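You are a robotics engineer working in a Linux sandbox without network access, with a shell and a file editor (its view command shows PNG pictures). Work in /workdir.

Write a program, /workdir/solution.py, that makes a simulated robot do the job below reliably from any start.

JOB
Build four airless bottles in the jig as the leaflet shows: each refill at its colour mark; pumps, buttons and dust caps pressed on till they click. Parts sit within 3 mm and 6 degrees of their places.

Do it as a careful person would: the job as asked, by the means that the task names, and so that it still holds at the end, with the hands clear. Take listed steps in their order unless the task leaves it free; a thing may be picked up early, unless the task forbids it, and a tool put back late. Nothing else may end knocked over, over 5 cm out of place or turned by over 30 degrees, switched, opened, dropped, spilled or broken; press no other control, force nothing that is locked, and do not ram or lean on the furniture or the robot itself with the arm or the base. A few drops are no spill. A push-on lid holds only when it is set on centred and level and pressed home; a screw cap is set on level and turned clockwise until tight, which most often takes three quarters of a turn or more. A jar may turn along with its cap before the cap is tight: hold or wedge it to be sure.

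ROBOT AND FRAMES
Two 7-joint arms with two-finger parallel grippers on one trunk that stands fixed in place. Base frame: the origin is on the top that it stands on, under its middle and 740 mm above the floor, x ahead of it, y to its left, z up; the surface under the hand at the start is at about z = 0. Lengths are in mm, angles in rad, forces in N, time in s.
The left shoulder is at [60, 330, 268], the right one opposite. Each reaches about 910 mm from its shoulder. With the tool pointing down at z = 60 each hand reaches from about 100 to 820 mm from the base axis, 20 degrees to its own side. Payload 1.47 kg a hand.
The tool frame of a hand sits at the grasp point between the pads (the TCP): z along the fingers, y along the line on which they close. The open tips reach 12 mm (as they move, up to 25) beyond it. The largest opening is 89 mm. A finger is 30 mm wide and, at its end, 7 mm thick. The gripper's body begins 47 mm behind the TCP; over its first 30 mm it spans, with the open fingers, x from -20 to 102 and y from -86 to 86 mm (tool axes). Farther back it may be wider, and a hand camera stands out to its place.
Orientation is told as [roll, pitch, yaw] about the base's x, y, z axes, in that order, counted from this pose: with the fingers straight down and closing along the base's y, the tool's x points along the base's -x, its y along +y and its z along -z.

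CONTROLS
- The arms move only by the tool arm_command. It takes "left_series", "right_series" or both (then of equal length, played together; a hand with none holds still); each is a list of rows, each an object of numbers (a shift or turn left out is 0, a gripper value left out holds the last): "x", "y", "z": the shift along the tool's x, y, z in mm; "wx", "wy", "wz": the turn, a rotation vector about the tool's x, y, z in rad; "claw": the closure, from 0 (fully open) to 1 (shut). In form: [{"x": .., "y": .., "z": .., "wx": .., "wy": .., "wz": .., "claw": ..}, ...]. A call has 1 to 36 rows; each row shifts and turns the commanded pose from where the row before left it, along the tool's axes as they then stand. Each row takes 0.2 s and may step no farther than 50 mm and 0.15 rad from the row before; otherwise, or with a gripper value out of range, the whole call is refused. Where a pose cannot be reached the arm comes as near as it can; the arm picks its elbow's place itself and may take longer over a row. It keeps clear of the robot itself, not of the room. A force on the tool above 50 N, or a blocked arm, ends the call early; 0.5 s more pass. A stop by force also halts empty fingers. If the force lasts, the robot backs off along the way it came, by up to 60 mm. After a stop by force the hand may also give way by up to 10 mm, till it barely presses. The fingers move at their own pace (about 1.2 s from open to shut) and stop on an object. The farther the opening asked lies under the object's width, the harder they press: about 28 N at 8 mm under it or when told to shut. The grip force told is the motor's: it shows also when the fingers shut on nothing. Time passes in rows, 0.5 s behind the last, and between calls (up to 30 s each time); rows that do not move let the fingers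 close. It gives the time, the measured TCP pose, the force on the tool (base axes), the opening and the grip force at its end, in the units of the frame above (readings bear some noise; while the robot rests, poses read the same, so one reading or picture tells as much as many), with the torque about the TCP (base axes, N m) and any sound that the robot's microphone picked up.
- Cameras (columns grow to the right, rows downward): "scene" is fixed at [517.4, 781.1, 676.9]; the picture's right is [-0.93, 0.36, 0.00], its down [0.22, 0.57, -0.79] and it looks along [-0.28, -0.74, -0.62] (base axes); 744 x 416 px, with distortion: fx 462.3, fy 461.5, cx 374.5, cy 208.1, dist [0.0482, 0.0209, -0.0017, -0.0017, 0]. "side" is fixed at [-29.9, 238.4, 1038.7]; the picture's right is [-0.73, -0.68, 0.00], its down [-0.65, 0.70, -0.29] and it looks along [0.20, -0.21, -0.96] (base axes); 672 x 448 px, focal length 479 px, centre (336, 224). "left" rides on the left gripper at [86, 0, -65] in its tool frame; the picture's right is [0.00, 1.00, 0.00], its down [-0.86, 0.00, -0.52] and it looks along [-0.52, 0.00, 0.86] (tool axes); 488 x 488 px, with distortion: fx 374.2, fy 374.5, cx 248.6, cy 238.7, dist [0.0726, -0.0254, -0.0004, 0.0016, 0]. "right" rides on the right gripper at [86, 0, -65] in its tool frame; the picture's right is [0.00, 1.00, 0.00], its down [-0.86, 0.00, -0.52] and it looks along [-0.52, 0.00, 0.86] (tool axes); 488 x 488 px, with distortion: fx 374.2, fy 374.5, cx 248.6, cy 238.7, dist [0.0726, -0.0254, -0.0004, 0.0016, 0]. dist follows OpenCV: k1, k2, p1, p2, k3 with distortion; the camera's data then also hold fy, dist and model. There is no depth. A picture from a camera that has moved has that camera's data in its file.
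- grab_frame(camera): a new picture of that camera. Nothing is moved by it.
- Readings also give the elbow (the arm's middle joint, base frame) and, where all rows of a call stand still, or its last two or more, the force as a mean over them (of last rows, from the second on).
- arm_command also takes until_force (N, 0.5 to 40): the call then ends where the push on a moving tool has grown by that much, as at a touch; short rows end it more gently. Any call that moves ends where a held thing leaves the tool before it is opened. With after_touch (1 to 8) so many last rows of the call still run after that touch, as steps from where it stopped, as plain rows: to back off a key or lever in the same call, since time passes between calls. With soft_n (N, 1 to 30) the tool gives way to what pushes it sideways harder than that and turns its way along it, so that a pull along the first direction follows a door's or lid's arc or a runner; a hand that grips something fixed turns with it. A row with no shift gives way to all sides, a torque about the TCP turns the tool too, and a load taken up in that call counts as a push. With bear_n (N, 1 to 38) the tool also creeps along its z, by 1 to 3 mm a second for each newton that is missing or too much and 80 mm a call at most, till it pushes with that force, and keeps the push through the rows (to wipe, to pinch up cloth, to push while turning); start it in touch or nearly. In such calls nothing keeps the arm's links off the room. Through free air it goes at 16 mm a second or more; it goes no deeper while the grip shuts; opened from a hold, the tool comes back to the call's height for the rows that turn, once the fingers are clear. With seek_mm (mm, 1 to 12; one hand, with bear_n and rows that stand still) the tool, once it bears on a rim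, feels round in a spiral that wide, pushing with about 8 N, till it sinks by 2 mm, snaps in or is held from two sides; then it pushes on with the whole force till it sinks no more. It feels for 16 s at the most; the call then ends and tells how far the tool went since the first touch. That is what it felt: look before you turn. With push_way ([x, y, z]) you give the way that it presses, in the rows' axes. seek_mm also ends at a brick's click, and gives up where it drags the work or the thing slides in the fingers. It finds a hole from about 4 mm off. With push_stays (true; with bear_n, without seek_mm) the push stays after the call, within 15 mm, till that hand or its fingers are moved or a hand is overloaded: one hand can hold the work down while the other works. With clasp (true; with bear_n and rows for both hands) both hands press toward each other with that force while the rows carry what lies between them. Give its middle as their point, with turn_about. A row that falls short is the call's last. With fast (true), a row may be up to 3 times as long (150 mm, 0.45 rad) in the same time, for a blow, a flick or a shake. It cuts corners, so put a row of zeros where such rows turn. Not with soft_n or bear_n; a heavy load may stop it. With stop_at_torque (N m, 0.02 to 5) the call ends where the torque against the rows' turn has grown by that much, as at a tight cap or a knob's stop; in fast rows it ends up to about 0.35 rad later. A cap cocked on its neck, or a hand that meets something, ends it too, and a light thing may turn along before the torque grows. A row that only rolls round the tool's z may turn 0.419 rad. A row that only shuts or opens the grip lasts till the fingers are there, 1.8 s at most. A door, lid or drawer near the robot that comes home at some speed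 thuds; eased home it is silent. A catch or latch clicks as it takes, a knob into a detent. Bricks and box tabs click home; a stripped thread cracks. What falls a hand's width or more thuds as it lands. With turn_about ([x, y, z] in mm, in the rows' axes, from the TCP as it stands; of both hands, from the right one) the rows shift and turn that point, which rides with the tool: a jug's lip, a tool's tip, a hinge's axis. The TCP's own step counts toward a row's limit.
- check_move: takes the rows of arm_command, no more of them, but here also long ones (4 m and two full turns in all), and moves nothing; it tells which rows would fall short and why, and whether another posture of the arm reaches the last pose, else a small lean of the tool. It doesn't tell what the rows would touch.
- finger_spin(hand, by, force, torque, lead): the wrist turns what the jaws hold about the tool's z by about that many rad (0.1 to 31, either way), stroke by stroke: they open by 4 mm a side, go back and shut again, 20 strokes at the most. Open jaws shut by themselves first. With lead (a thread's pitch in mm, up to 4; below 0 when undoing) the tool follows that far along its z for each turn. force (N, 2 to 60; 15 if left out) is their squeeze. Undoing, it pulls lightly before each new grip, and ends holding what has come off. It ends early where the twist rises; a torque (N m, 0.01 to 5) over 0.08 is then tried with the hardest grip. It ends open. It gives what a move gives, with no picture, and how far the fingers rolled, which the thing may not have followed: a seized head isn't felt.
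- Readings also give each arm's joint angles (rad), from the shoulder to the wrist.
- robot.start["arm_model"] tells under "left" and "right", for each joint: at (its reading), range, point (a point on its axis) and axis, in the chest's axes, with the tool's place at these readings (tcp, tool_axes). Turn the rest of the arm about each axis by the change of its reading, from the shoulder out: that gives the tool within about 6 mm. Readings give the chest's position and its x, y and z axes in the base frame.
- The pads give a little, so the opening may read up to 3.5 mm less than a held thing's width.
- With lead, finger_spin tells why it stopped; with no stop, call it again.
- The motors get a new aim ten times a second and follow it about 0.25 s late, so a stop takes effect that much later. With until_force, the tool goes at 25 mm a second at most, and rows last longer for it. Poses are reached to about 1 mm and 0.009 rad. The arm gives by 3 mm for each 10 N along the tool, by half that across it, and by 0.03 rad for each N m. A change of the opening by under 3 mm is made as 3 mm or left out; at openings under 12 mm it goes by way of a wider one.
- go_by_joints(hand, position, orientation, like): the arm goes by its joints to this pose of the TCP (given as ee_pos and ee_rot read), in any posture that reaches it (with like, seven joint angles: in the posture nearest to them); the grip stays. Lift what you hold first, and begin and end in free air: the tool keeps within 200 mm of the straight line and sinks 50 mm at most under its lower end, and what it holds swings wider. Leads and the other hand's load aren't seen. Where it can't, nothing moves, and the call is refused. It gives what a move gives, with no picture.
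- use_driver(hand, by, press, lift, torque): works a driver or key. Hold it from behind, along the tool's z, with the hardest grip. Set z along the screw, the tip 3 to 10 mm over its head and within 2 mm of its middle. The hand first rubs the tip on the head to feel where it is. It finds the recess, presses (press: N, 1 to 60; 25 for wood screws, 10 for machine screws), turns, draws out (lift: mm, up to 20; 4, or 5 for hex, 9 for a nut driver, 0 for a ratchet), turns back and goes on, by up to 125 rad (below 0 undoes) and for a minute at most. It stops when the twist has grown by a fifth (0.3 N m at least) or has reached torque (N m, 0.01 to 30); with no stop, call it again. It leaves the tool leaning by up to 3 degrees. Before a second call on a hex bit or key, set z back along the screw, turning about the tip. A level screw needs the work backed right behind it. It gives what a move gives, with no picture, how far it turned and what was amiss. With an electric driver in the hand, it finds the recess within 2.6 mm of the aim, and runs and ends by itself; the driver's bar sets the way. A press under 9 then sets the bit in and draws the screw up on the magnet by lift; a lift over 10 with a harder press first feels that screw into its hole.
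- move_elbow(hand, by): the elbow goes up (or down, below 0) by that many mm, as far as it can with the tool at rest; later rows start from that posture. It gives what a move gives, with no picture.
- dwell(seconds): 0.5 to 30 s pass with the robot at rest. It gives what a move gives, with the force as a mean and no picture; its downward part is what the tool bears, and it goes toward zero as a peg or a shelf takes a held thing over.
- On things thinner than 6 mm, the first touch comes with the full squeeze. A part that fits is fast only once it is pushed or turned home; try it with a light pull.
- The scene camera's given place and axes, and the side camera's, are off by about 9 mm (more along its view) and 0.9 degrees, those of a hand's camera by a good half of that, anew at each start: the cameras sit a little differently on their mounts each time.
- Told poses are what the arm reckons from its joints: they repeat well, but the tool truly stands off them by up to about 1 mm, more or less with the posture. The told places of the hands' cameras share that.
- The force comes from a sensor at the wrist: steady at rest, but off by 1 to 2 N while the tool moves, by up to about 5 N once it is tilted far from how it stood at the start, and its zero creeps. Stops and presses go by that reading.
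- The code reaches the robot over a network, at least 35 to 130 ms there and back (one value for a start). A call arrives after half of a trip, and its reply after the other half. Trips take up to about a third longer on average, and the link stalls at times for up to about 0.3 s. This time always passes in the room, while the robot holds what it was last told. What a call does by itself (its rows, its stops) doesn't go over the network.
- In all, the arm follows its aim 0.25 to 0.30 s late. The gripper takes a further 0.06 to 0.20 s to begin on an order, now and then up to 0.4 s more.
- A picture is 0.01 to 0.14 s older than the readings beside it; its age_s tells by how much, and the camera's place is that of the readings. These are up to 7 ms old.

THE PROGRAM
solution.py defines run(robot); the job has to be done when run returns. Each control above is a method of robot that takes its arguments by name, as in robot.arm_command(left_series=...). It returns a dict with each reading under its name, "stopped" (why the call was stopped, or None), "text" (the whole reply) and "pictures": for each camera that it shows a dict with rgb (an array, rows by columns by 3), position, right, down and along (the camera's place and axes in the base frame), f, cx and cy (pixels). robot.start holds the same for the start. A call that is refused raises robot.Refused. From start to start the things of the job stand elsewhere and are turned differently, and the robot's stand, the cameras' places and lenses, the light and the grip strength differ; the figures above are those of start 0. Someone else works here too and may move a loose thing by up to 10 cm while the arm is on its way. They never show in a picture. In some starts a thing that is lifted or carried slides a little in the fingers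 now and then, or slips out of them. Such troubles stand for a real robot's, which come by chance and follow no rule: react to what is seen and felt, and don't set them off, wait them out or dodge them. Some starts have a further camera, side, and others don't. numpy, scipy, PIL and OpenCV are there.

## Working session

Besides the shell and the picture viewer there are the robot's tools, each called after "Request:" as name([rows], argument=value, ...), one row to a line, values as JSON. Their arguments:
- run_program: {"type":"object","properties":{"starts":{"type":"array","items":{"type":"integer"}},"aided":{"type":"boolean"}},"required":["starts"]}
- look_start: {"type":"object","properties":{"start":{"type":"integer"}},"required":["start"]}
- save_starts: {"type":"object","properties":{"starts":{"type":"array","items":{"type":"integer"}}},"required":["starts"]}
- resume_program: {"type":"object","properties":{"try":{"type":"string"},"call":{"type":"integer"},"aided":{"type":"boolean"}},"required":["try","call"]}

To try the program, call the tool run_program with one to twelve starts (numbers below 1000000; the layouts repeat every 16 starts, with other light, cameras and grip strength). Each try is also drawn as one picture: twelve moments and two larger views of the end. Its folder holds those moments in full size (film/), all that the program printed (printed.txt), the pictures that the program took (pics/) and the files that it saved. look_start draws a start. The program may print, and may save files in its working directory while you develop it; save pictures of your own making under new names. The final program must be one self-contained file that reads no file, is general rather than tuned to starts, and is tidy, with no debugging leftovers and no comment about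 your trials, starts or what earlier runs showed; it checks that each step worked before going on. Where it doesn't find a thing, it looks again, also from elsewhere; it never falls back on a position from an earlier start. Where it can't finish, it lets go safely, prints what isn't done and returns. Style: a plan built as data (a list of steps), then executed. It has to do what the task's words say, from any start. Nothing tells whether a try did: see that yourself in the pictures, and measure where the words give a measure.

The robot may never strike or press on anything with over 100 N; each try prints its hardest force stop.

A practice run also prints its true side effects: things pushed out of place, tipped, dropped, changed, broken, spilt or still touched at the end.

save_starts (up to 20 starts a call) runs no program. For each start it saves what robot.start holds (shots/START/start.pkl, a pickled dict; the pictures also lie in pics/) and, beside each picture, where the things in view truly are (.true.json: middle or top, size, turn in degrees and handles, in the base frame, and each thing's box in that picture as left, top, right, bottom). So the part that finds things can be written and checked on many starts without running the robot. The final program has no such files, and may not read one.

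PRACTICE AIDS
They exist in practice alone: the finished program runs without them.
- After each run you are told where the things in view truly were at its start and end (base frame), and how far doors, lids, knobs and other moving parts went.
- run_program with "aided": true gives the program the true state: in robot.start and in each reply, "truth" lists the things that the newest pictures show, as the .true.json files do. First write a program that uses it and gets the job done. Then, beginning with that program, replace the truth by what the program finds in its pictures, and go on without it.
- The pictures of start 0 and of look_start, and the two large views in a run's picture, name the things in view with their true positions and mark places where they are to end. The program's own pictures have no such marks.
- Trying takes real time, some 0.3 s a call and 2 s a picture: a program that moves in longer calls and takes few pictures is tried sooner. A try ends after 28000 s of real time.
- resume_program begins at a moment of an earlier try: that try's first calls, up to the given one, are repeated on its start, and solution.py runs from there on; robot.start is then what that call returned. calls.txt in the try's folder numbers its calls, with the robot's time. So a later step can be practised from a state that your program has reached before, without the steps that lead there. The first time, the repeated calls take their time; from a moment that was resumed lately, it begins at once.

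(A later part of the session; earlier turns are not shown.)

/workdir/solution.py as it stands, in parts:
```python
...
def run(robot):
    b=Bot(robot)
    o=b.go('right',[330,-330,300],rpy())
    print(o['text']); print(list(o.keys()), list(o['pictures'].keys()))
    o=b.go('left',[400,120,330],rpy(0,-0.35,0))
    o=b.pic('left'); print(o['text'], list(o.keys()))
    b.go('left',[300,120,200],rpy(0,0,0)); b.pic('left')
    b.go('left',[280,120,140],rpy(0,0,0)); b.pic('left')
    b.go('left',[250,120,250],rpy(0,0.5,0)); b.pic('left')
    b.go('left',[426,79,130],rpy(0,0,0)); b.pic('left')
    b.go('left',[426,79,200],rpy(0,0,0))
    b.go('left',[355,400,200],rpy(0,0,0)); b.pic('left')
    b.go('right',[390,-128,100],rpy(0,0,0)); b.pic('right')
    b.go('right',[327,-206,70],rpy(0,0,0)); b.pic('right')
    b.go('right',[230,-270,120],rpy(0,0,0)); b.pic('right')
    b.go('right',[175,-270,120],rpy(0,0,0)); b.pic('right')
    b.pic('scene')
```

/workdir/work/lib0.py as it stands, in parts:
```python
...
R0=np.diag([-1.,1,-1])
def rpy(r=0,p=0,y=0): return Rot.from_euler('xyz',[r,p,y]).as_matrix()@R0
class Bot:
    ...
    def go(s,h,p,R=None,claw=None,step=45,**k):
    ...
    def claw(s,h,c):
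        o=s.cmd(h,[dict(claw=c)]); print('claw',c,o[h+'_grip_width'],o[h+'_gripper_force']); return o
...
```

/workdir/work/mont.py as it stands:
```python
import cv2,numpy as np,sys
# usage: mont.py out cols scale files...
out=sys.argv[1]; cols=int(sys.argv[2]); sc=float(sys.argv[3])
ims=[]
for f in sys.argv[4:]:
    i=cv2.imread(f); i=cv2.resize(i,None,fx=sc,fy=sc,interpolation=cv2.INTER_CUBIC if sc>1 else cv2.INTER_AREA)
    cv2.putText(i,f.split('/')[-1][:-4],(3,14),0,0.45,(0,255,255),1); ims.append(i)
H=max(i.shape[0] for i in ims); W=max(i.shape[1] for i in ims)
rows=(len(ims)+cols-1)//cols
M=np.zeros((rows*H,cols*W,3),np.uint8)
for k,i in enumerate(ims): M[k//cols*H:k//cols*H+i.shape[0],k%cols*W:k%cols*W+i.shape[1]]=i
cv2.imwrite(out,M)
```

View /workdir/work/m.png

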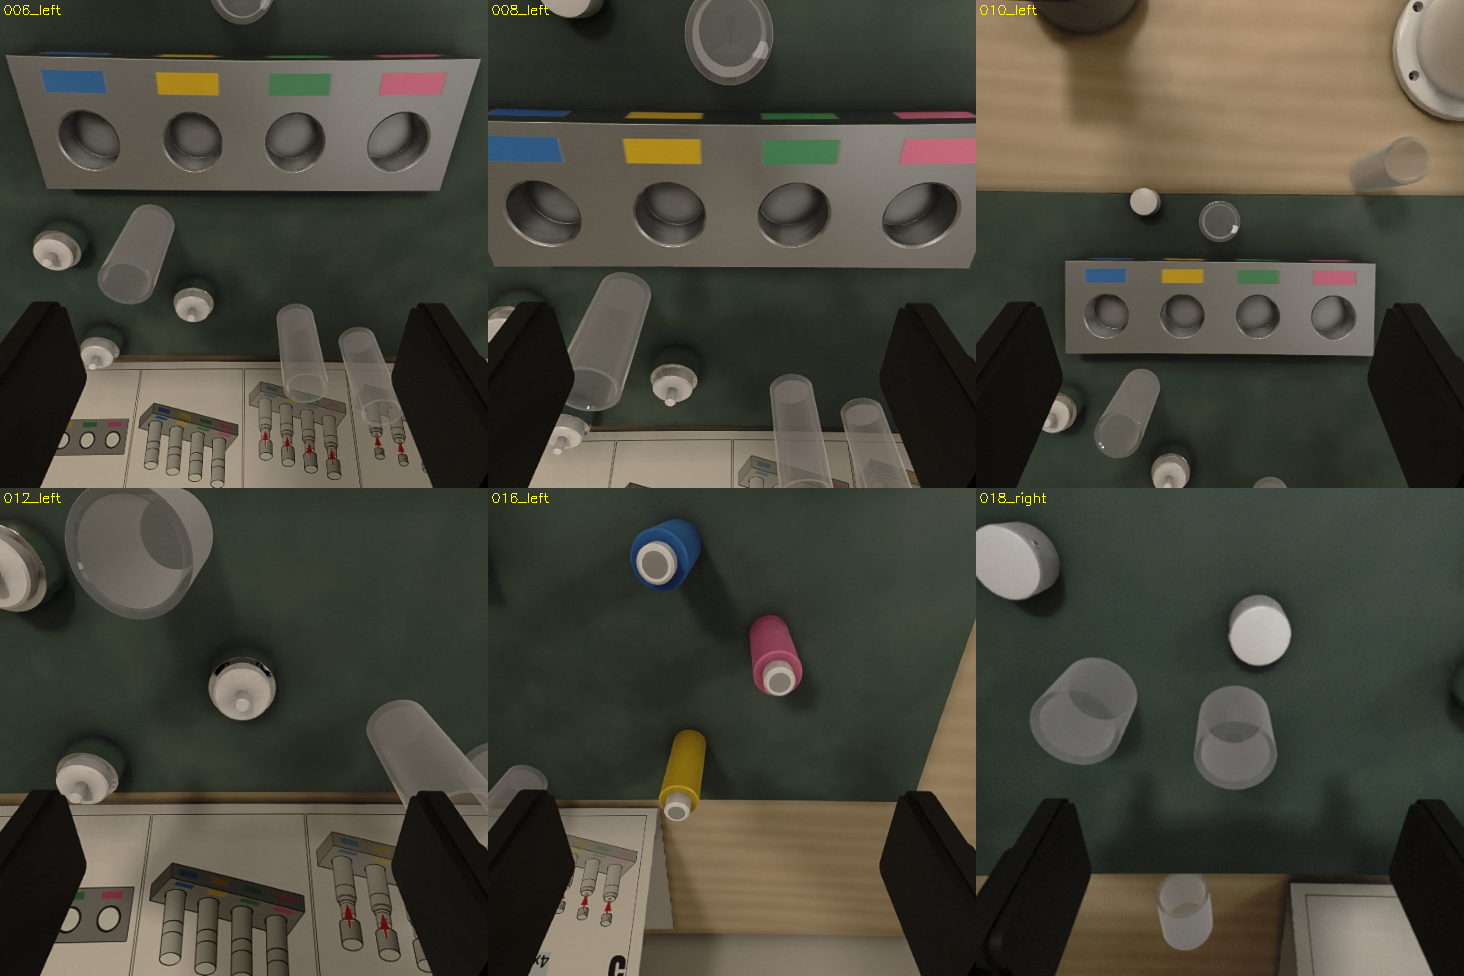

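View /workdir/work/m2.png

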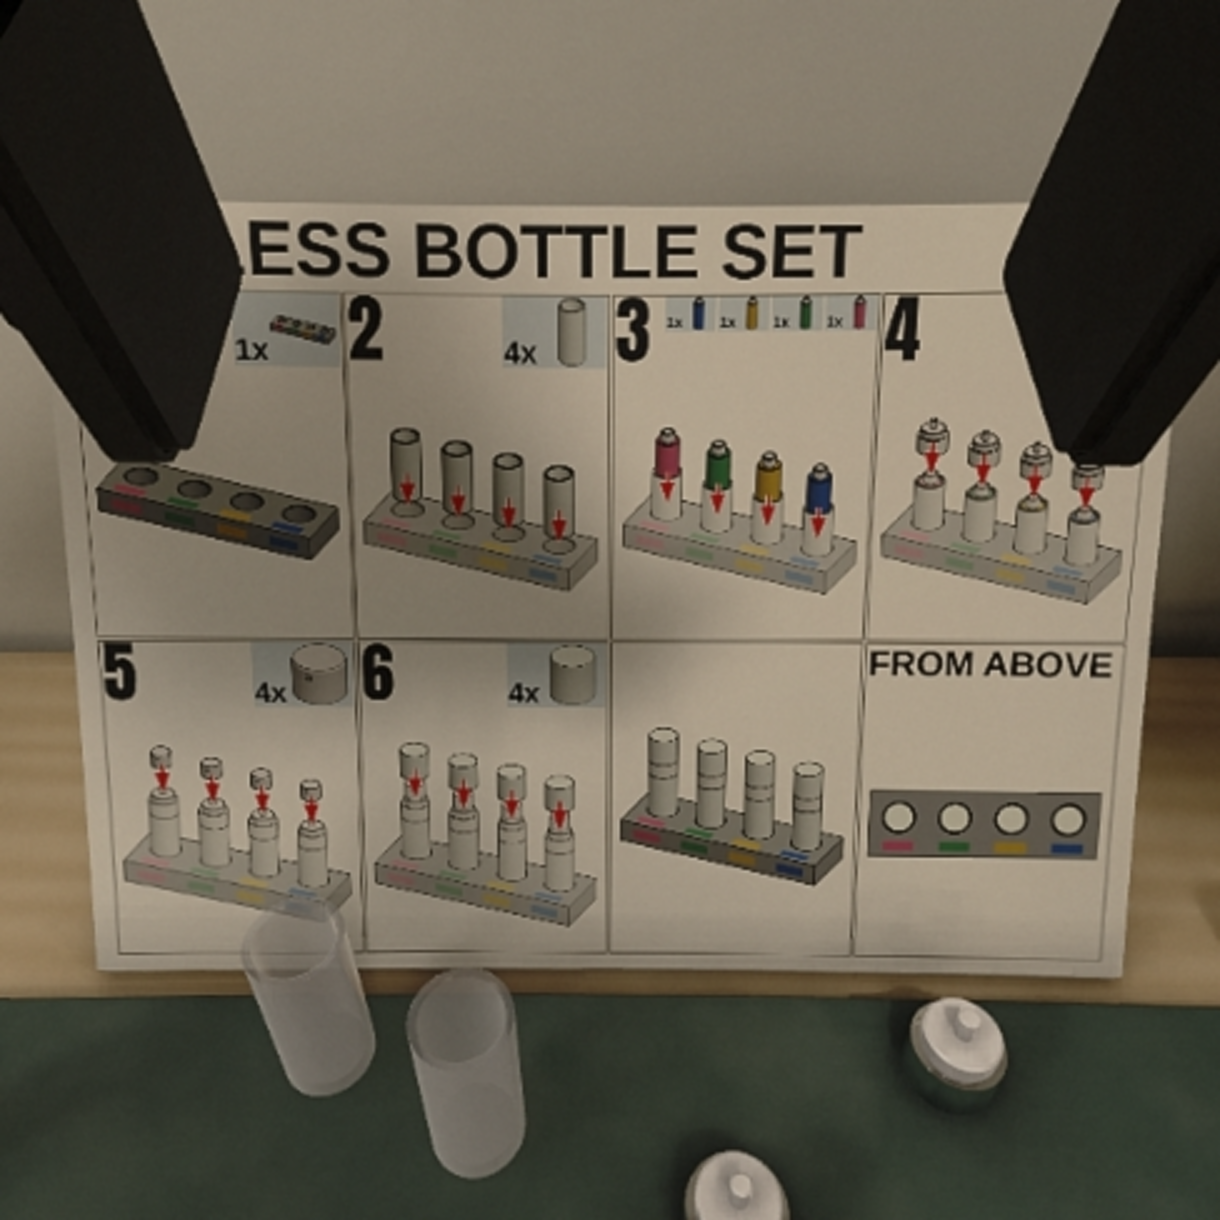

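```bash
cd /workdir; python3 -c "import torch" ; python3 -c "import sklearn"; python3 -c "import numba"; python3 -c "import matplotlib; print('mpl')"; which gcc g++ cc; free -g; pip list 2>/dev/null | head -40
cat > work/cam.py <<'E'
import numpy as np, cv2, json, pickle
def loadpic(path):
    j=json.load(open(path[:-4]+'.json')); j['rgb']=cv2.imread(path)[:,:,::-1].copy(); return j
def proj(p,X):
    R=np.array([p['right'],p['down'],p['along']],float); Y=(np.asarray(X,float)-p['position'])@R.T
    x=Y[...,0]/Y[...,2]; y=Y[...,1]/Y[...,2]
    k1,k2,p1,p2,k3=p.get('dist',[0]*5); r2=x*x+y*y; g=1+k1*r2+k2*r2*r2+k3*r2**3
    xd=x*g+2*p1*x*y+p2*(r2+2*x*x); yd=y*g+p1*(r2+2*y*y)+2*p2*x*y
    uv=np.stack([p['f']*xd+p['cx'],p.get('fy',p['f'])*yd+p['cy']],-1)
    uv[(Y[...,2]<1)|(r2>1.3)]=-1000
    return uv
def ray(p,uv):
    K=np.array([[p['f'],0,p['cx']],[0,p.get('fy',p['f']),p['cy']],[0,0,1]])
    u=cv2.undistortPoints(np.array(uv,float).reshape(-1,1,2),K,np.array(p.get('dist',[0]*5),float)).reshape(-1,2)
    R=np.array([p['right'],p['down'],p['along']],float)
    return np.c_[u,np.ones(len(u))]@R
def back(p,uv,z):
    d=ray(p,uv); o=np.array(p['position']); return o+d*((z-o[2])/d[:,2])[:,None]
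def ortho(p,z=0,x0=-200,x1=850,y0=-850,y1=850,s=0.4):
    xs=np.arange(x1,x0,-1/s); ys=np.arange(y1,y0,-1/s)
    X,Y=np.meshgrid(xs,ys,indexing='ij'); uv=proj(p,np.stack([X,Y,0*X+z],-1)).astype(np.float32)
    return cv2.remap(p['rgb'],uv[...,0],uv[...,1],cv2.INTER_LINEAR)
E
cat > work/o1.py <<'E'
import sys; sys.path.insert(0,'work')
from cam import *
ims=[]
for s in range(16):
    p=loadpic(f'shots/{s}/pics/000_scene.png'); o=ortho(p,s=0.25)[:,:,::-1].copy()
    for v in range(-800,801,100):
        cv2.line(o,(int((850-v)*.25),0),(int((850-v)*.25),999),(0,0,255) if v in(0,-500,500) else (200,200,0),1) if v in (0,-500,500,-600,-700) else 0
    for v in (0,500,700): cv2.line(o,(0,int((850-v)*.25)),(999,int((850-v)*.25)),(0,0,255),1)
    cv2.putText(o,str(s),(3,14),0,0.5,(0,255,255),1)
    ims.append(o)
    d=pickle.load(open(f'shots/{s}/start.pkl','rb'))
    print(s,d['left_ee_pos'],d['right_ee_pos'],d['left_elbow'],d['right_elbow'],d['chest position'],d['arm_model']['left']['point'][0],[(k,v['f'],v['rgb'].shape[:2]) for k,v in d['pictures'].items() if k in('left','right')], d['pictures']['left']['position']-d['left_ee_pos'],d['pictures']['left']['along'])
cv2.imwrite('work/m.png',np.vstack([np.hstack(ims[i:i+4]) for i in range(0,16,4)]))
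E
python3 work/o1.py
```

```text
               total        used        free      shared  buff/cache   available
Mem:               3           0           3           0           0           3
Swap:              0           0           0
0 [362.4, 148.3, 331.1] [353.9, -167.8, 343.9] [12.2, 390.9, 555.0] [1.1, -403.1, 550.1] [-0.0, -0.1, 267.9] [60.0, 330.0, 0.0] [('right', 374.2, (488, 488)), ('left', 374.2, (488, 488))] [-86.1  -0.3  64.1] [ 5.166e-01  6.000e-04 -8.563e-01]
1 [462.6, 2.1, 257.3] [339.0, -476.9, 364.8] [140.0, 278.2, 549.9] [4.9, -221.9, 539.9] [0.1, -0.1, 268.0] [60.0, 330.0, 0.0] [('right', 374.2, (488, 488)), ('left', 374.2, (488, 488))] [-85.8   0.3  63.8] [ 5.158e-01  6.000e-04 -8.567e-01]
2 [376.4, 108.5, 358.9] [397.0, -236.4, 321.0] [39.0, 365.9, 563.0] [55.7, -487.9, 520.8] [-0.1, 0.0, 268.1] [60.0, 330.0, 0.0] [('right', 374.2, (488, 488)), ('left', 374.2, (488, 488))] [-86.3   0.5  63.7] [ 0.5166  0.     -0.8562]
3 [413.7, 207.2, 271.5] [374.4, -114.7, 348.4] [110.9, 506.8, 501.9] [50.1, -390.1, 559.0] [0.0, -0.1, 268.0] [60.0, 330.0, 0.0] [('right', 374.2, (488, 488)), ('left', 374.2, (488, 488))] [-86.7  -0.4  63.5] [ 5.164e-01 -7.000e-04 -8.563e-01]
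4 [433.0, 163.9, 302.7] [416.5, -201.1, 314.3] [65.1, 379.2, 562.1] [40.9, -404.0, 556.0] [0.1, -0.1, 268.1] [60.0, 330.0, 0.0] [('right', 374.2, (488, 488)), ('left', 374.2, (488, 488))] [-86.3  -0.9  63.7] [ 0.5179  0.0018 -0.8555]
5 [355.4, 164.6, 342.6] [377.7, -103.1, 314.6] [15.0, 418.0, 549.2] [43.1, -369.0, 563.1] [0.1, 0.1, 268.2] [60.0, 330.0, 0.0] [('right', 374.2, (488, 488)), ('left', 374.2, (488, 488))] [-86.9  -0.7  63.9] [ 0.5175 -0.0009 -0.8557]
6 [462.3, 21.1, 359.5] [407.1, -373.3, 307.1] [129.9, 282.8, 553.0] [18.0, -200.1, 532.8] [-0.1, -0.1, 268.0] [60.0, 330.0, 0.0] [('right', 374.2, (488, 488)), ('left', 374.2, (488, 488))] [-86.3  -1.   63.9] [ 0.5175 -0.0013 -0.8557]
7 [458.8, 63.3, 263.4] [444.7, -355.0, 282.5] [107.1, 299.0, 560.1] [39.2, -224.9, 546.0] [0.1, 0.1, 268.1] [60.0, 330.0, 0.0] [('right', 374.2, (488, 488)), ('left', 374.2, (488, 488))] [-85.7   0.   64.1] [ 5.156e-01 -3.000e-04 -8.568e-01]
8 [408.4, 218.2, 322.3] [385.4, -68.8, 297.9] [81.0, 486.8, 519.9] [52.1, -334.9, 566.0] [0.1, -0.0, 268.1] [60.0, 330.0, 0.0] [('right', 374.2, (488, 488)), ('left', 374.2, (488, 488))] [-85.8   0.3  63.8] [ 0.518   0.     -0.8553]
9 [388.6, 250.8, 299.5] [378.6, -101.3, 353.2] [44.9, 501.2, 511.0] [46.1, -366.0, 562.7] [0.1, -0.0, 268.1] [60.0, 330.0, 0.0] [('right', 374.2, (488, 488)), ('left', 374.2, (488, 488))] [-86.9   0.8  63.7] [ 5.185e-01 -2.000e-04 -8.551e-01]
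10 [462.2, 17.8, 347.5] [408.5, -388.8, 318.4] [129.9, 282.0, 552.9] [26.2, -202.1, 535.1] [0.0, 0.0, 268.0] [60.0, 330.0, 0.0] [('right', 374.2, (488, 488)), ('left', 374.2, (488, 488))] [-86.4   0.3  64.2] [ 0.5184  0.     -0.8551]
11 [358.0, 159.6, 359.5] [371.7, -124.2, 319.3] [9.0, 399.0, 553.0] [46.8, -402.1, 557.1] [-0.1, -0.1, 268.0] [60.0, 330.0, 0.0] [('right', 374.2, (488, 488)), ('left', 374.2, (488, 488))] [-85.9   0.3  64. ] [ 5.165e-01  2.000e-04 -8.564e-01]
12 [390.3, 35.1, 292.6] [407.5, -420.4, 333.7] [70.0, 316.9, 565.2] [36.9, -212.9, 541.0] [0.0, -0.2, 268.1] [60.0, 330.0, 0.0] [('right', 374.2, (488, 488)), ('left', 374.2, (488, 488))] [-86.9  -0.4  64. ] [ 0.5171 -0.0017 -0.8559]
13 [397.8, 236.5, 300.7] [387.4, -57.8, 318.1] [72.1, 508.0, 505.9] [57.0, -327.9, 566.0] [0.0, -0.0, 268.0] [60.0, 330.0, 0.0] [('right', 374.2, (488, 488)), ('left', 374.2, (488, 488))] [-86.5  -0.3  63.8] [ 5.175e-01  1.000e-04 -8.557e-01]
14 [373.0, 116.8, 337.9] [453.0, -185.9, 286.3] [34.0, 373.9, 561.0] [91.1, -412.0, 552.8] [0.2, -0.0, 268.0] [60.0, 330.0, 0.0] [('right', 374.2, (488, 488)), ('left', 374.2, (488, 488))] [-86.7  -0.2  64. ] [ 5.159e-01  8.000e-04 -8.567e-01]
15 [462.3, -14.9, 361.5] [403.1, -448.9, 341.0] [144.9, 262.1, 545.1] [40.1, -229.0, 546.9] [-0.0, -0.0, 268.1] [60.0, 330.0, 0.0] [('right', 374.2, (488, 488)), ('left', 374.2, (488, 488))] [-85.7  -0.1  63.9] [ 0.5158  0.0023 -0.8567]Traceback (most recent call last):
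  File "<string>", line 1, in <module>
    import torch
ModuleNotFoundError: No module named 'torch'
Traceback (most recent call last):
  File "<string>", line 1, in <module>
    import sklearn
ModuleNotFoundError: No module named 'sklearn'
Traceback (most recent call last):
  File "<string>", line 1, in <module>
    import numba
ModuleNotFoundError: No module named 'numba'
Traceback (most recent call last):
  File "<string>", line 1, in <module>
    import matplotlib; print('mpl')
    ^^^^^^^^^^^^^^^^^
ModuleNotFoundError: No module named 'matplotlib'
which: no gcc in (/usr/local/sbin:/usr/local/bin:/usr/sbin:/usr/bin:/sbin:/bin)
which: no g++ in (/usr/local/sbin:/usr/local/bin:/usr/sbin:/usr/bin:/sbin:/bin)
which: no cc in (/usr/local/sbin:/usr/local/bin:/usr/sbin:/usr/bin:/sbin:/bin)
```

View /workdir/work/m.png

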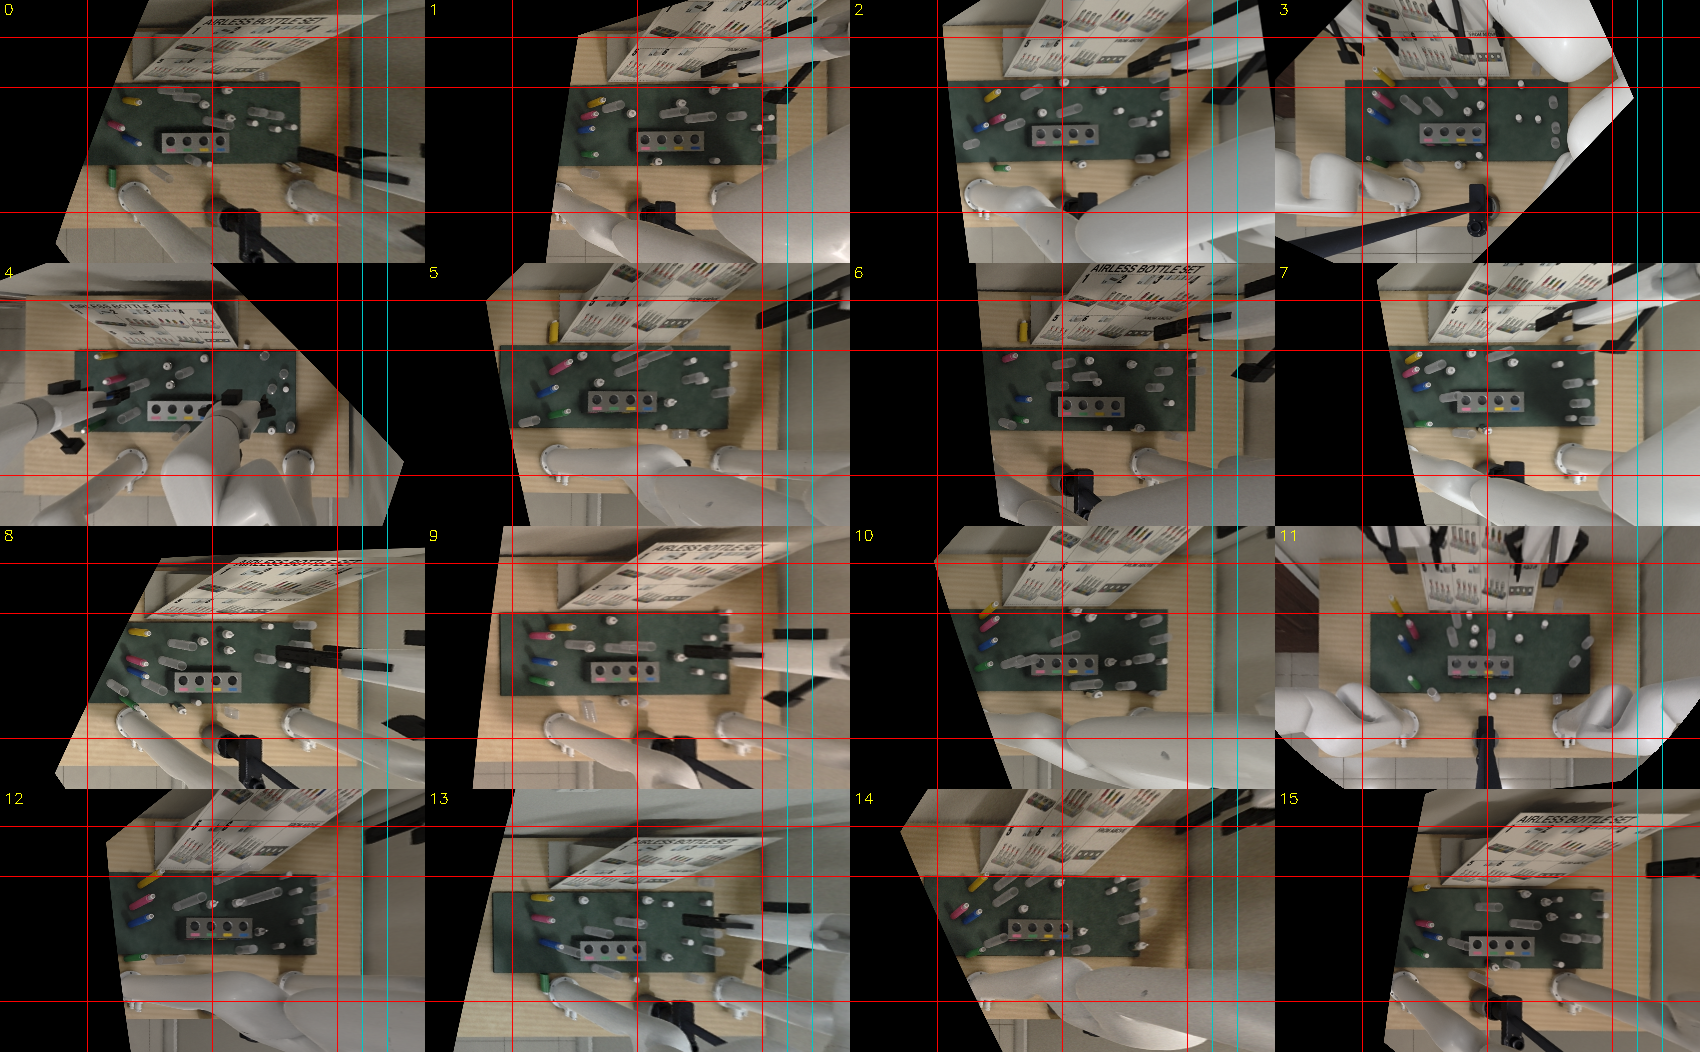

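```bash
cd /workdir; cat > work/kin0.py <<'E'
import numpy as np, pickle
from scipy.spatial.transform import Rotation as Rot
def zero(m,chest=np.array([0,0,268.])):
    P=np.array(m['point'])+chest; A=np.array(m['axis']); A=A/np.linalg.norm(A,axis=1)[:,None]; t=np.array(m['tcp'])+chest; T=np.array(m['tool_axes']).T
    for i in range(7):
        R=Rot.from_rotvec(-A[i]*m['at'][i]).as_matrix()
        P[i+1:]=(P[i+1:]-P[i])@R.T+P[i]; A[i+1:]=A[i+1:]@R.T; t=R@(t-P[i])+P[i]; T=R@T
    return P,A,t,T
if __name__=='__main__':
  np.set_printoptions(suppress=True,precision=3)
  for s in (0,1,7):
    d=pickle.load(open(f'shots/{s}/start.pkl','rb'))
    for h in ('left','right'):
        P,A,t,T=zero(d['arm_model'][h]); print(s,h,np.round(P,1).tolist(),np.round(A,2).tolist(),t,np.round(T,3).tolist(), d['arm_model'][h]['range'] if s==0 else '')
E
python3 work/kin0.py; python3 work/mont.py work/m.png 2 1.3 shots/11/pics/000_scene.png shots/9/pics/000_scene.png shots/4/pics/000_scene.png shots/13/pics/000_scene.png; ls shots/*/pics/000_side.png
```

```text
0 left [[60.0, 330.0, 268.0], [60.0, 330.0, 268.0], [60.0, 330.0, 561.0], [112.5, 330.0, 561.0], [35.0, 330.0, 903.6], [35.0, 330.0, 903.6], [-41.0, 330.0, 1000.6]] [[0.0, 0.0, -1.0], [-0.0, 1.0, 0.0], [-0.0, -0.0, -1.0], [-0.0, 1.0, -0.0], [-0.0, -0.0, -1.0], [-0.0, 1.0, -0.0], [-0.0, -0.0, -1.0]] [ -41.01   330.037 1150.351] [[-1.0, -0.0, 0.0], [0.0, -1.0, 0.0], [0.0, 0.0, 1.0]] [[-3.05433, 3.05433], [-2.02458, 2.05949], [-3.05433, 3.05433], [-0.05236, 3.15905], [-3.05433, 3.05433], [-1.65806, 3.10669], [-3.05433, 3.05433]]
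0 right [[60.0, -330.0, 268.0], [60.0, -330.0, 268.0], [60.0, -329.9, 561.1], [112.5, -330.0, 561.0], [34.9, -330.1, 903.6], [34.9, -330.1, 903.6], [-41.0, -330.1, 1000.6]] [[0.0, 0.0, 1.0], [-0.0, 1.0, 0.0], [0.0, 0.0, 1.0], [-0.0, 1.0, -0.0], [0.0, 0.0, 1.0], [-0.0, 1.0, 0.0], [0.0, -0.0, 1.0]] [ -40.971 -330.149 1150.406] [[-1.0, 0.0, 0.0], [-0.0, -1.0, -0.0], [0.0, -0.0, 1.0]] [[-3.05433, 3.05433], [-2.02458, 2.05949], [-3.05433, 3.05433], [-0.05236, 3.15905], [-3.05433, 3.05433], [-1.65806, 3.10669], [-3.05433, 3.05433]]
1 left [[60.0, 330.0, 268.0], [60.0, 330.0, 268.0], [60.0, 330.0, 561.1], [112.5, 330.0, 561.0], [35.0, 330.0, 903.5], [35.0, 330.0, 903.5], [-41.0, 330.0, 1000.5]] [[0.0, 0.0, -1.0], [-0.0, 1.0, 0.0], [0.0, 0.0, -1.0], [-0.0, 1.0, 0.0], [0.0, 0.0, -1.0], [0.0, 1.0, 0.0], [0.0, 0.0, -1.0]] [ -41.07   329.905 1150.321] [[-1.0, -0.0, -0.0], [0.0, -1.0, -0.0], [-0.0, -0.0, 1.0]] 
1 right [[60.0, -330.0, 268.0], [60.0, -330.0, 268.0], [60.0, -330.0, 561.0], [112.5, -330.0, 561.1], [35.1, -330.0, 903.6], [35.1, -330.0, 903.6], [-41.0, -329.9, 1000.6]] [[0.0, 0.0, 1.0], [-0.0, 1.0, 0.0], [0.0, 0.0, 1.0], [-0.0, 1.0, -0.0], [0.0, 0.0, 1.0], [-0.0, 1.0, -0.0], [-0.0, 0.0, 1.0]] [ -41.087 -329.972 1150.436] [[-1.0, 0.0, -0.0], [-0.0, -1.0, 0.0], [-0.0, 0.0, 1.0]] 
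7 left [[60.0, 330.0, 268.0], [60.0, 330.0, 268.0], [60.0, 330.0, 561.0], [112.5, 330.0, 561.0], [35.0, 330.0, 903.5], [35.0, 330.0, 903.5], [-40.9, 330.0, 1000.6]] [[0.0, 0.0, -1.0], [-0.0, 1.0, 0.0], [-0.0, 0.0, -1.0], [-0.0, 1.0, 0.0], [-0.0, 0.0, -1.0], [0.0, 1.0, 0.0], [-0.0, 0.0, -1.0]] [ -40.93   329.974 1150.408] [[-1.0, -0.0, 0.0], [0.0, -1.0, -0.0], [0.0, -0.0, 1.0]] 
7 right [[60.0, -330.0, 268.0], [60.0, -330.0, 268.0], [60.0, -330.0, 561.1], [112.6, -330.0, 561.0], [35.1, -330.0, 903.5], [35.1, -330.0, 903.5], [-40.9, -330.0, 1000.5]] [[0.0, 0.0, 1.0], [-0.0, 1.0, 0.0], [0.0, -0.0, 1.0], [0.0, 1.0, 0.0], [0.0, 0.0, 1.0], [0.0, 1.0, 0.0], [0.0, -0.0, 1.0]] [ -40.794 -330.036 1150.27 ] [[-1.0, -0.0, 0.0], [0.0, -1.0, -0.0], [0.0, -0.0, 1.0]] 
shots/0/pics/000_side.png
shots/1/pics/000_side.png
shots/10/pics/000_side.png
shots/11/pics/000_side.png
shots/12/pics/000_side.png
shots/13/pics/000_side.png
shots/14/pics/000_side.png
shots/15/pics/000_side.png
shots/2/pics/000_side.png
shots/3/pics/000_side.png
shots/4/pics/000_side.png
shots/5/pics/000_side.png
shots/6/pics/000_side.png
shots/7/pics/000_side.png
shots/8/pics/000_side.png
shots/9/pics/000_side.png
```

```bash
cd /workdir; cat > work/kin.py <<'E'
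import numpy as np
from scipy.spatial.transform import Rotation as Rot
PT=np.array([[0,0,268],[0,0,268],[0,0,561],[52.5,0,561],[-25,0,903.5],[-25,0,903.5],[-101,0,1000.5]],float)
TCP0=np.array([-101,0,1150.4]); T0=np.diag([-1.,-1,1])
def axes(h):
    s=-1 if h=='left' else 1
    return np.array([[0,0,s],[0,1,0]]*3+[[0,0,s]],float)
def base(h): return np.array([60,330 if h=='left' else -330,0.])
def frames(h,q):
    R=np.eye(3); t=base(h); out=[(R,t)]
    for a,p,v in zip(axes(h),PT,q):
        Q=Rot.from_rotvec(a*v).as_matrix(); t=t+R@(p-Q@p); R=R@Q; out.append((R,t))
    return out
def fk(h,q):
    R,t=frames(h,q)[-1]; return t+R@TCP0,R@T0
E
cat > work/ov.py <<'E'
import sys; sys.path.insert(0,'work')
from cam import *; from kin import *
# link, a, b, r  (zero pose coordinates)
CAPS=[(0,(0,0,0),(0,0,170),50),(1,(0,0,170),(0,0,268),50),(2,(0,0,268),(0,65,268),50),(2,(0,65,268),(0,55,370),42),(2,(0,55,370),(0,0,450),45),
(3,(0,0,450),(52,0,561),48),(3,(52,0,561),(52,-20,561),48),(4,(52,-20,561),(52,-75,561),48),(4,(52,-75,561),(0,-60,650),42),(4,(0,-60,650),(-25,0,720),42),
(5,(-25,0,720),(-25,0,770),40),(5,(-25,0,770),(-25,65,840),35),(5,(-25,65,840),(-25,65,903),38),(6,(-25,30,903),(-25,-20,903),42),(6,(-25,0,903),(-101,0,903),42),(6,(-101,0,890),(-101,0,1000),42)]
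def draw(p,qs):
    im=cv2.resize(p['rgb'][:,:,::-1],None,fx=1.1,fy=1.1)
    for h,q in qs.items():
        F=frames(h,q)
        for k,(l,a,b,r) in enumerate(CAPS):
            R,t=F[l]
            for u in (0,1):
                X=t+R@(np.array(a)*(1-u)+u*np.array(b)); uv=proj(p,X[None])[0]*1.1; d=(X-p['position'])@p['along']
                if uv[0]>-900: cv2.circle(im,tuple(uv.astype(int)),int(1.1*p['f']*r/d),[(0,0,0),(255,0,0),(0,160,0),(0,0,255),(200,200,0),(255,0,255),(0,200,255)][l],1)
    return im
if __name__=='__main__':
    ims=[]
    for s,c in [(11,'scene'),(9,'scene'),(4,'scene'),(13,'scene'),(3,'scene'),(0,'side')]:
        d=pickle.load(open(f'shots/{s}/start.pkl','rb'))
        ims.append(cv2.resize(draw(d['pictures'][c],{h:d[h+'_joint angles'] for h in('left','right')}),(818,458)))
    cv2.imwrite('work/m.png',np.vstack([np.hstack(ims[i:i+2]) for i in range(0,6,2)]))
E
python3 work/ov.py
```

```text
(no output)
```

View /workdir/work/m.png

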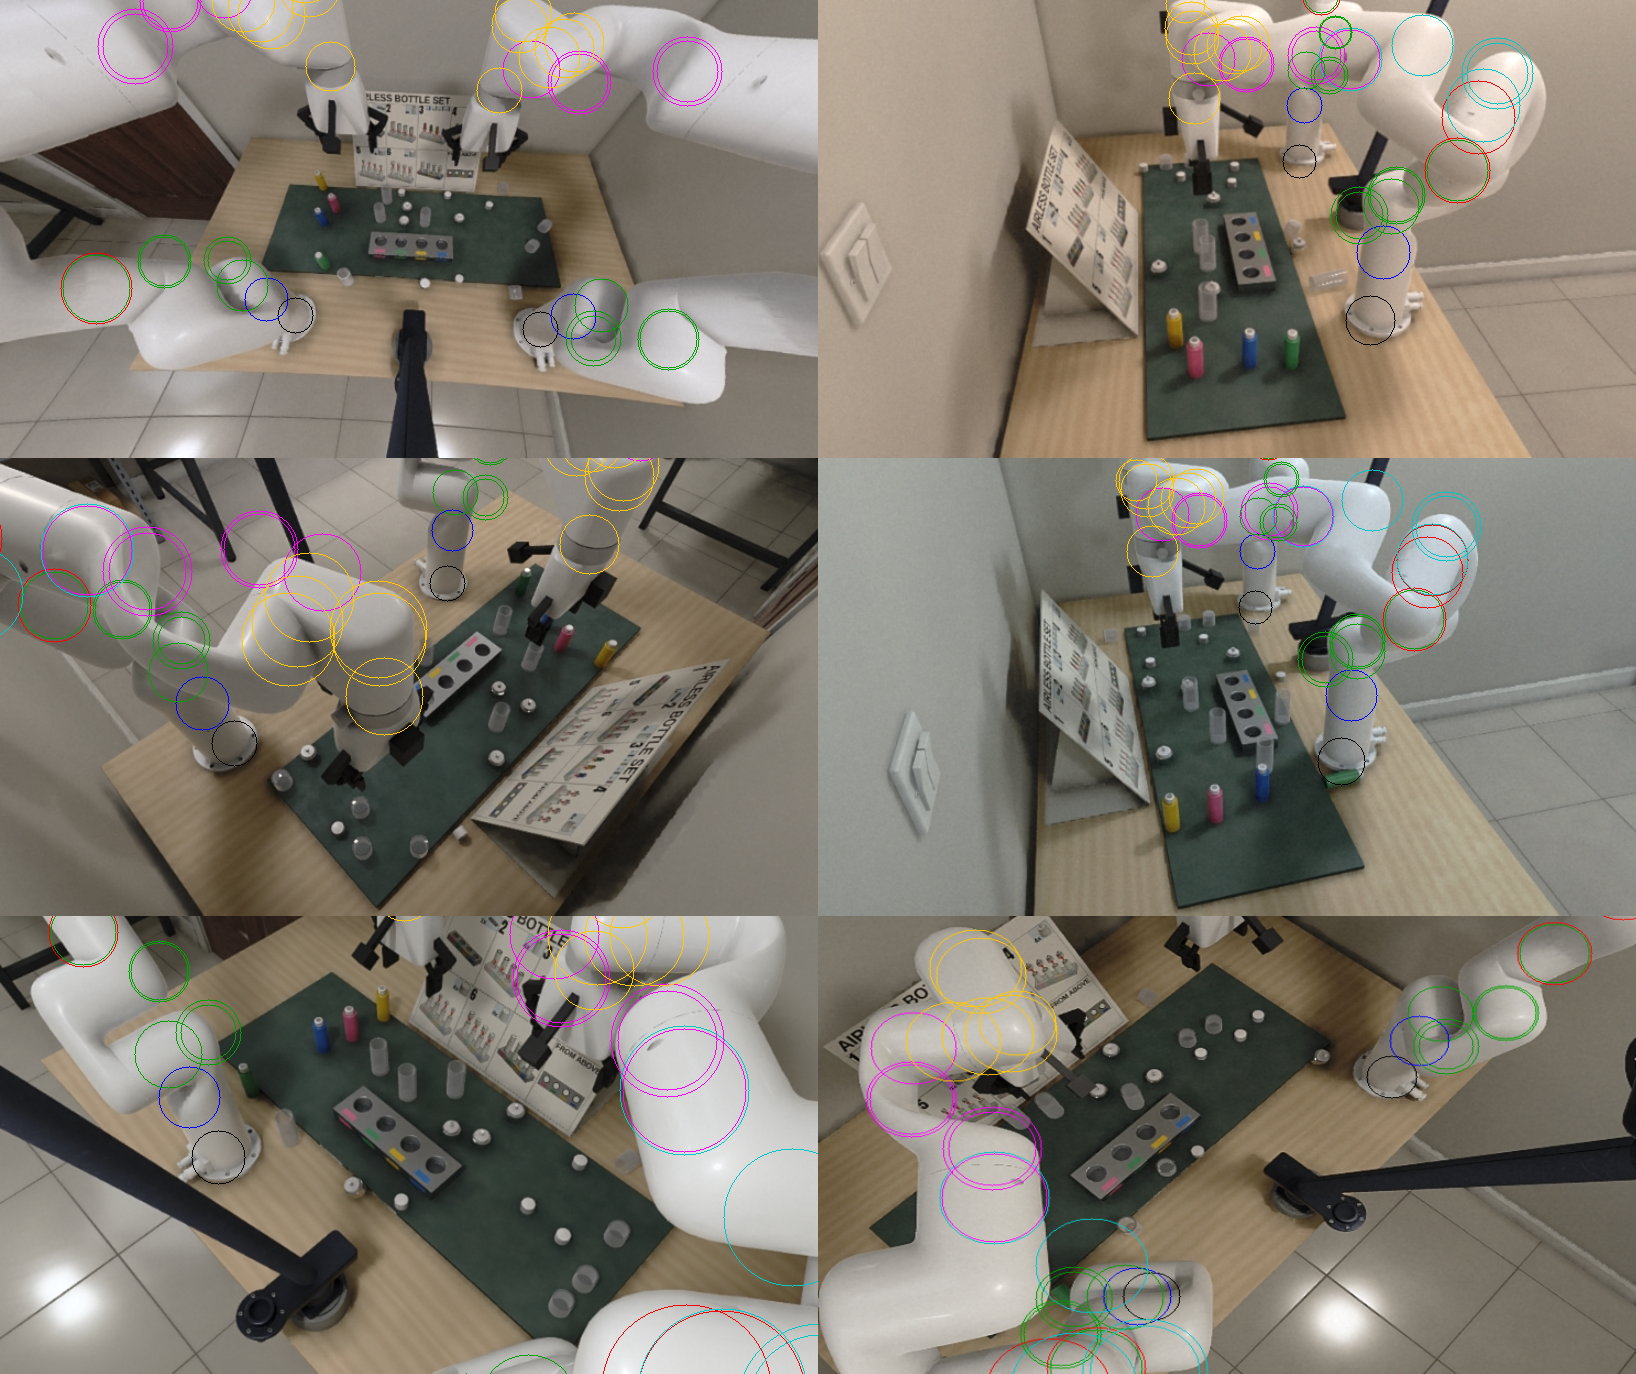

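```bash
cd /workdir; cat >> work/lib0.py <<'E'
def ori(R): return [float(v) for v in Rot.from_matrix(R@R0.T).as_euler('xyz')]
def look_R(along,down):
    a=np.array(along,float); a/=np.linalg.norm(a); d=np.array(down,float); d-=a*(a@d); d/=np.linalg.norm(d); r=np.cross(d,a)
    C=np.array([[0,1,0],[-.856,0,-.517],[-.517,0,.856]]).T
    R=np.array([r,d,a]).T@np.linalg.inv(C); return Rot.from_matrix(R).as_matrix()
def cam_pose(c,along,down):
    R=look_R(along,down); return np.array(c)-R@np.array([86,0,-64.]),R
def joints(b,h,p,R,like=None):
    try:
        k={} if like is None else dict(like=[float(v) for v in like])
        o=b.last=b.r.go_by_joints(hand=h,position=[float(v) for v in p],orientation=ori(R),**k)
        print('joints',h,np.round(p),o['stopped'],o[h+'_joint angles'],None if like is None else np.round(like,2),o['t']); return True
    except b.r.Refused as e:
        print('refused',h,np.round(p),e); return False
E
cat work/lib0.py work/kin.py > solution.py; cat >> solution.py <<'E'
def run(robot):
    b=Bot(robot); log=[]
    def pic(tag):
        o=b.pic('right'); log.append((tag,b.last['left_joint angles'],b.last['left_ee_pos'],b.last['left_ee_rot'],b.last['left_grip_width'],o['pictures']['right']))
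    b.go('left',[380,150,330],rpy())
    p,R=cam_pose([380,-130,400],[0,1,0],[0,0,1]); joints(b,'right',p,R)
    for c in (0,0.3,0.5,0.62,0.75,1):
        if c==0: b.go('left',[380,150,330],rpy(0,0,-1.5708))
        b.claw('left',c); pic('front')
    b.go('left',[380,150,330],rpy()); pic('side')
    b.claw('left',0); pic('side')
    b.go('left',[380,150,250],rpy()); pic('side')
    b.go('left',[380,150,250],rpy(0,0,-1.5708)); pic('front')
    b.go('left',[380,150,330],rpy())
    p,R=cam_pose([250,-330,600],[-190,660,0],[0,0,1]); joints(b,'right',p,R)
    for q in ([0.8,-0.4,0,1.5,0,1,-2],[0.3,-0.2,0,0.8,0,0.6,-2],[-0.28,0,0,0.3,0,0.3,-1],[0.5,0,0,0.3,0,0.3,-1],[1.29,0,0,0.3,0,0.3,-1]):
        p,R=fk('left',q)
        if joints(b,'left',p,R,q): pic('arm')
    p,R=cam_pose([250,-330,750],[-190,660,0],[0,0,1]); joints(b,'right',p,R)
    for q in ([1.29,0,0,0.3,0,0.3,-1],[0.5,0,0,0.3,0,0.3,-1],[-0.28,0,0,0.3,0,0.3,-1]):
        p,R=fk('left',q)
        if joints(b,'left',p,R,q): pic('arm')
    import pickle; pickle.dump(log,open('log.pkl','wb'))
E
```

```text
(no output)
```

Request:
run_program(starts=[6])

```text
start 6: the program ran to its end; ended at 47 s after 42 calls; force stops 0; side effects: none; picture: runs/003_start6/film.png
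truly, at the start (base frame, mm): outer shell middle [221.0, 242.0, 47.0], turned -43.0 degrees; serum refill middle [463.0, 234.0, 50.0], turned 64.0 degrees; outer shell middle [396.0, -43.0, 47.0], turned 171.0 degrees; serum refill middle [237.0, 193.0, 50.0], turned 93.0 degrees; outer shell middle [442.0, 35.0, 47.0], turned 26.0 degrees; serum refill middle [571.0, 165.0, 13.0], turned -92.0 degrees; outer shell middle [360.0, 58.0, 47.0], turned -156.0 degrees; serum refill middle [312.0, 182.0, 50.0], turned -68.0 degrees; airless pump middle [203.0, -273.0, 28.0], turned 140.0 degrees; push button middle [202.0, -162.0, 19.0], turned -39.0 degrees; dust cap middle [170.0, -425.0, 17.0], turned -77.0 degrees; airless pump middle [377.0, -109.0, 28.0], turned -106.0 degrees; push button middle [299.0, -401.0, 19.0], turned -76.0 degrees; dust cap middle [421.0, -495.0, 27.0], turned 148.0 degrees; airless pump middle [457.0, -78.0, 28.0], turned -131.0 degrees; push button middle [481.0, -489.0, 19.0], turned -22.0 degrees
truly, at the end (base frame, mm): outer shell middle [221.0, 242.0, 47.0], turned -43.0 degrees; serum refill middle [463.0, 234.0, 50.0], turned 64.0 degrees; outer shell middle [396.0, -43.0, 47.0], turned 171.0 degrees; serum refill middle [237.0, 193.0, 50.0], turned 93.0 degrees; outer shell middle [442.0, 35.0, 47.0], turned 26.0 degrees; serum refill middle [571.0, 165.0, 13.0], turned -92.0 degrees; outer shell middle [360.0, 58.0, 47.0], turned -156.0 degrees; serum refill middle [312.0, 182.0, 50.0], turned -68.0 degrees; airless pump middle [203.0, -273.0, 28.0], turned 140.0 degrees; push button middle [202.0, -162.0, 19.0], turned -39.0 degrees; dust cap middle [170.0, -425.0, 17.0], turned -77.0 degrees; airless pump middle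 [377.0, -109.0, 28.0], turned -106.0 degrees; push button middle [299.0, -401.0, 19.0], turned -76.0 degrees; dust cap middle [421.0, -495.0, 27.0], turned 148.0 degrees; airless pump middle [457.0, -78.0, 28.0], turned -131.0 degrees; push button middle [481.0, -489.0, 19.0], turned -22.0 degrees
go left [380 150 330] err [ 0.3 -1.4 -0.1] [0.    0.    0.002] None [-0.1, 0.3, 0.2] 88.8 [0.401, -0.377, 0.093, 2.121, 0.035, 1.398, -2.658] t 2.2
joints right [380. -31. 441.] None [0.096, -0.497, 0.178, 2.227, 1.129, 1.283, 1.555] None 4.3
go left [380 150 330] err [-0.6  0.8  0.6] [-0.002 -0.002 -0.   ] None [-0.1, 0.1, 0.2] 88.8 [2.641, -1.587, -0.667, 1.97, -1.134, 2.386, -3.06] t 8.1
claw 0 88.8 0.1
claw 0.3 62.0 0.0
claw 0.5 44.9 0.0
claw 0.62 34.0 0.1
claw 0.75 22.1 0.0
claw 1 0.0 22.6
go left [380 150 330] err [ 0.2 -0.3 -0.1] [ 0.002  0.002 -0.   ] None [-0.1, 0.0, 0.0] 0.0 [2.402, -1.37, -0.822, 2.0, -1.0, 2.124, -1.635] t 19.1
claw 0 88.8 0.0
go left [380 150 250] err [-0.7  0.1 -0.3] [ 0.005  0.002 -0.006] None [-0.1, -0.3, 0.2] 88.8 [2.342, -1.538, -0.93, 2.204, -1.126, 2.056, -1.62] t 22.2
go left [380 150 250] err [0.7 0.2 0.3] [-0.009 -0.002  0.006] None [-0.4, -0.5, -0.6] 88.8 [2.604, -1.831, -0.74, 2.178, -1.283, 2.386, -3.056] t 25.3
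go left [380 150 330] err [-0.1 -0.5 -1.1] [ 0.007 -0.002 -0.004] None [-0.2, -0.1, -0.2] 88.8 [2.436, -1.4, -0.806, 1.997, -1.023, 2.161, -1.616] t 28.4
joints right [ 223. -235.  641.] None [-0.49, -0.468, -0.113, 1.599, 1.182, 2.534, 1.564] None 30.6
joints left [378.   3. 724.] None [0.798, -0.398, 0.002, 1.499, 0.002, 1.002, -2.004] [ 0.8 -0.4  0.   1.5  0.   1.  -2. ] 33.2
joints left [ 371.  234. 1052.] None [0.325, -0.202, -0.012, 0.803, -0.019, 0.597, -1.991] [ 0.3 -0.2  0.   0.8  0.   0.6 -2. ] 35.0
joints left [ 210.  373. 1158.] None [-0.037, 0.007, -0.25, 0.288, 0.016, 0.305, -1.007] [-0.28  0.    0.    0.3   0.    0.3  -1.  ] 37.0
joints left [ 197.  255. 1158.] None [0.367, 0.012, 0.141, 0.279, -0.012, 0.302, -0.997] [ 0.5  0.   0.   0.3  0.   0.3 -1. ] 38.5
joints left [ 103.  180. 1158.] None [0.749, -0.012, 0.513, 0.318, 0.026, 0.293, -0.997] [ 1.29  0.    0.    0.3   0.    0.3  -1.  ] 40.3
joints right [ 223. -235.  791.] None [-0.63, 0.086, -0.086, 0.599, 2.021, 2.588, 2.407] None 42.3
joints left [ 103.  180. 1158.] None [0.742, -0.017, 0.503, 0.326, 0.051, 0.29, -1.007] [ 1.29  0.    0.    0.3   0.    0.3  -1.  ] 43.7
joints left [ 197.  255. 1158.] None [0.368, -0.007, 0.129, 0.316, 0.005, 0.284, -1.004] [ 0.5  0.   0.   0.3  0.   0.3 -1. ] 45.1
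joints left [ 210.  373. 1158.] None [-0.014, -0.017, -0.241, 0.332, -0.045, 0.29, -0.979] [-0.28  0.    0.    0.3   0.    0.3  -1.  ] 46.8
```

```bash
cd /workdir; ls runs/003_start6; cat > work/g1.py <<'E'
import sys; sys.path.insert(0,'work')
from cam import *; from kin import *; from lib0 import rpy
L=pickle.load(open('runs/003_start6/log.pkl','rb'))
def plane(p,o,u,v,ur,vr,s,step):
    us=np.arange(*ur,1/s); vs=np.arange(*vr,1/s); U,V=np.meshgrid(us,vs)
    uv=proj(p,o+U[...,None]*u+V[...,None]*v).astype(np.float32)
    im=cv2.remap(p['rgb'][:,:,::-1],uv[...,0],uv[...,1],cv2.INTER_CUBIC); im=(255*(im/255.)**0.7).astype(np.uint8)
    for a in range(int(np.ceil(ur[0]/step))*step,ur[1],step):
        x=int((a-ur[0])*s); im[::3,x]=(0,0,255) if a==0 else (255,200,0); cv2.putText(im,str(a),(x+1,10),0,0.33,(0,255,255),1)
    for a in range(int(np.ceil(vr[0]/step))*step,vr[1],step):
        y=int((a-vr[0])*s); im[y,::3]=(0,0,255) if a==0 else (255,200,0); cv2.putText(im,str(a),(0,y-1),0,0.33,(0,255,255),1)
    return im
if __name__=='__main__':
  ims=[]
  for k in (0,2,3,5,6,8):
    tag,q,pos,rot,w,p=L[k]; R=rpy(*rot); print(tag,w)
    u=R[:,1] if tag=='front' else R[:,0]
    ims.append(plane(p,np.array(pos),u,R[:,2],(-120,130),(-210,50),2.2,20))
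  cv2.imwrite('work/m.png',np.vstack([np.hstack(ims[:3]),np.hstack(ims[3:])]))
E
python3 work/g1.py
```

```text
calls.txt
film
film.png
log.pkl
pics
printed.txt
solution.py
front 88.8
front 44.9
front 34.0
front 0.0
side 0.0
side 88.8
```

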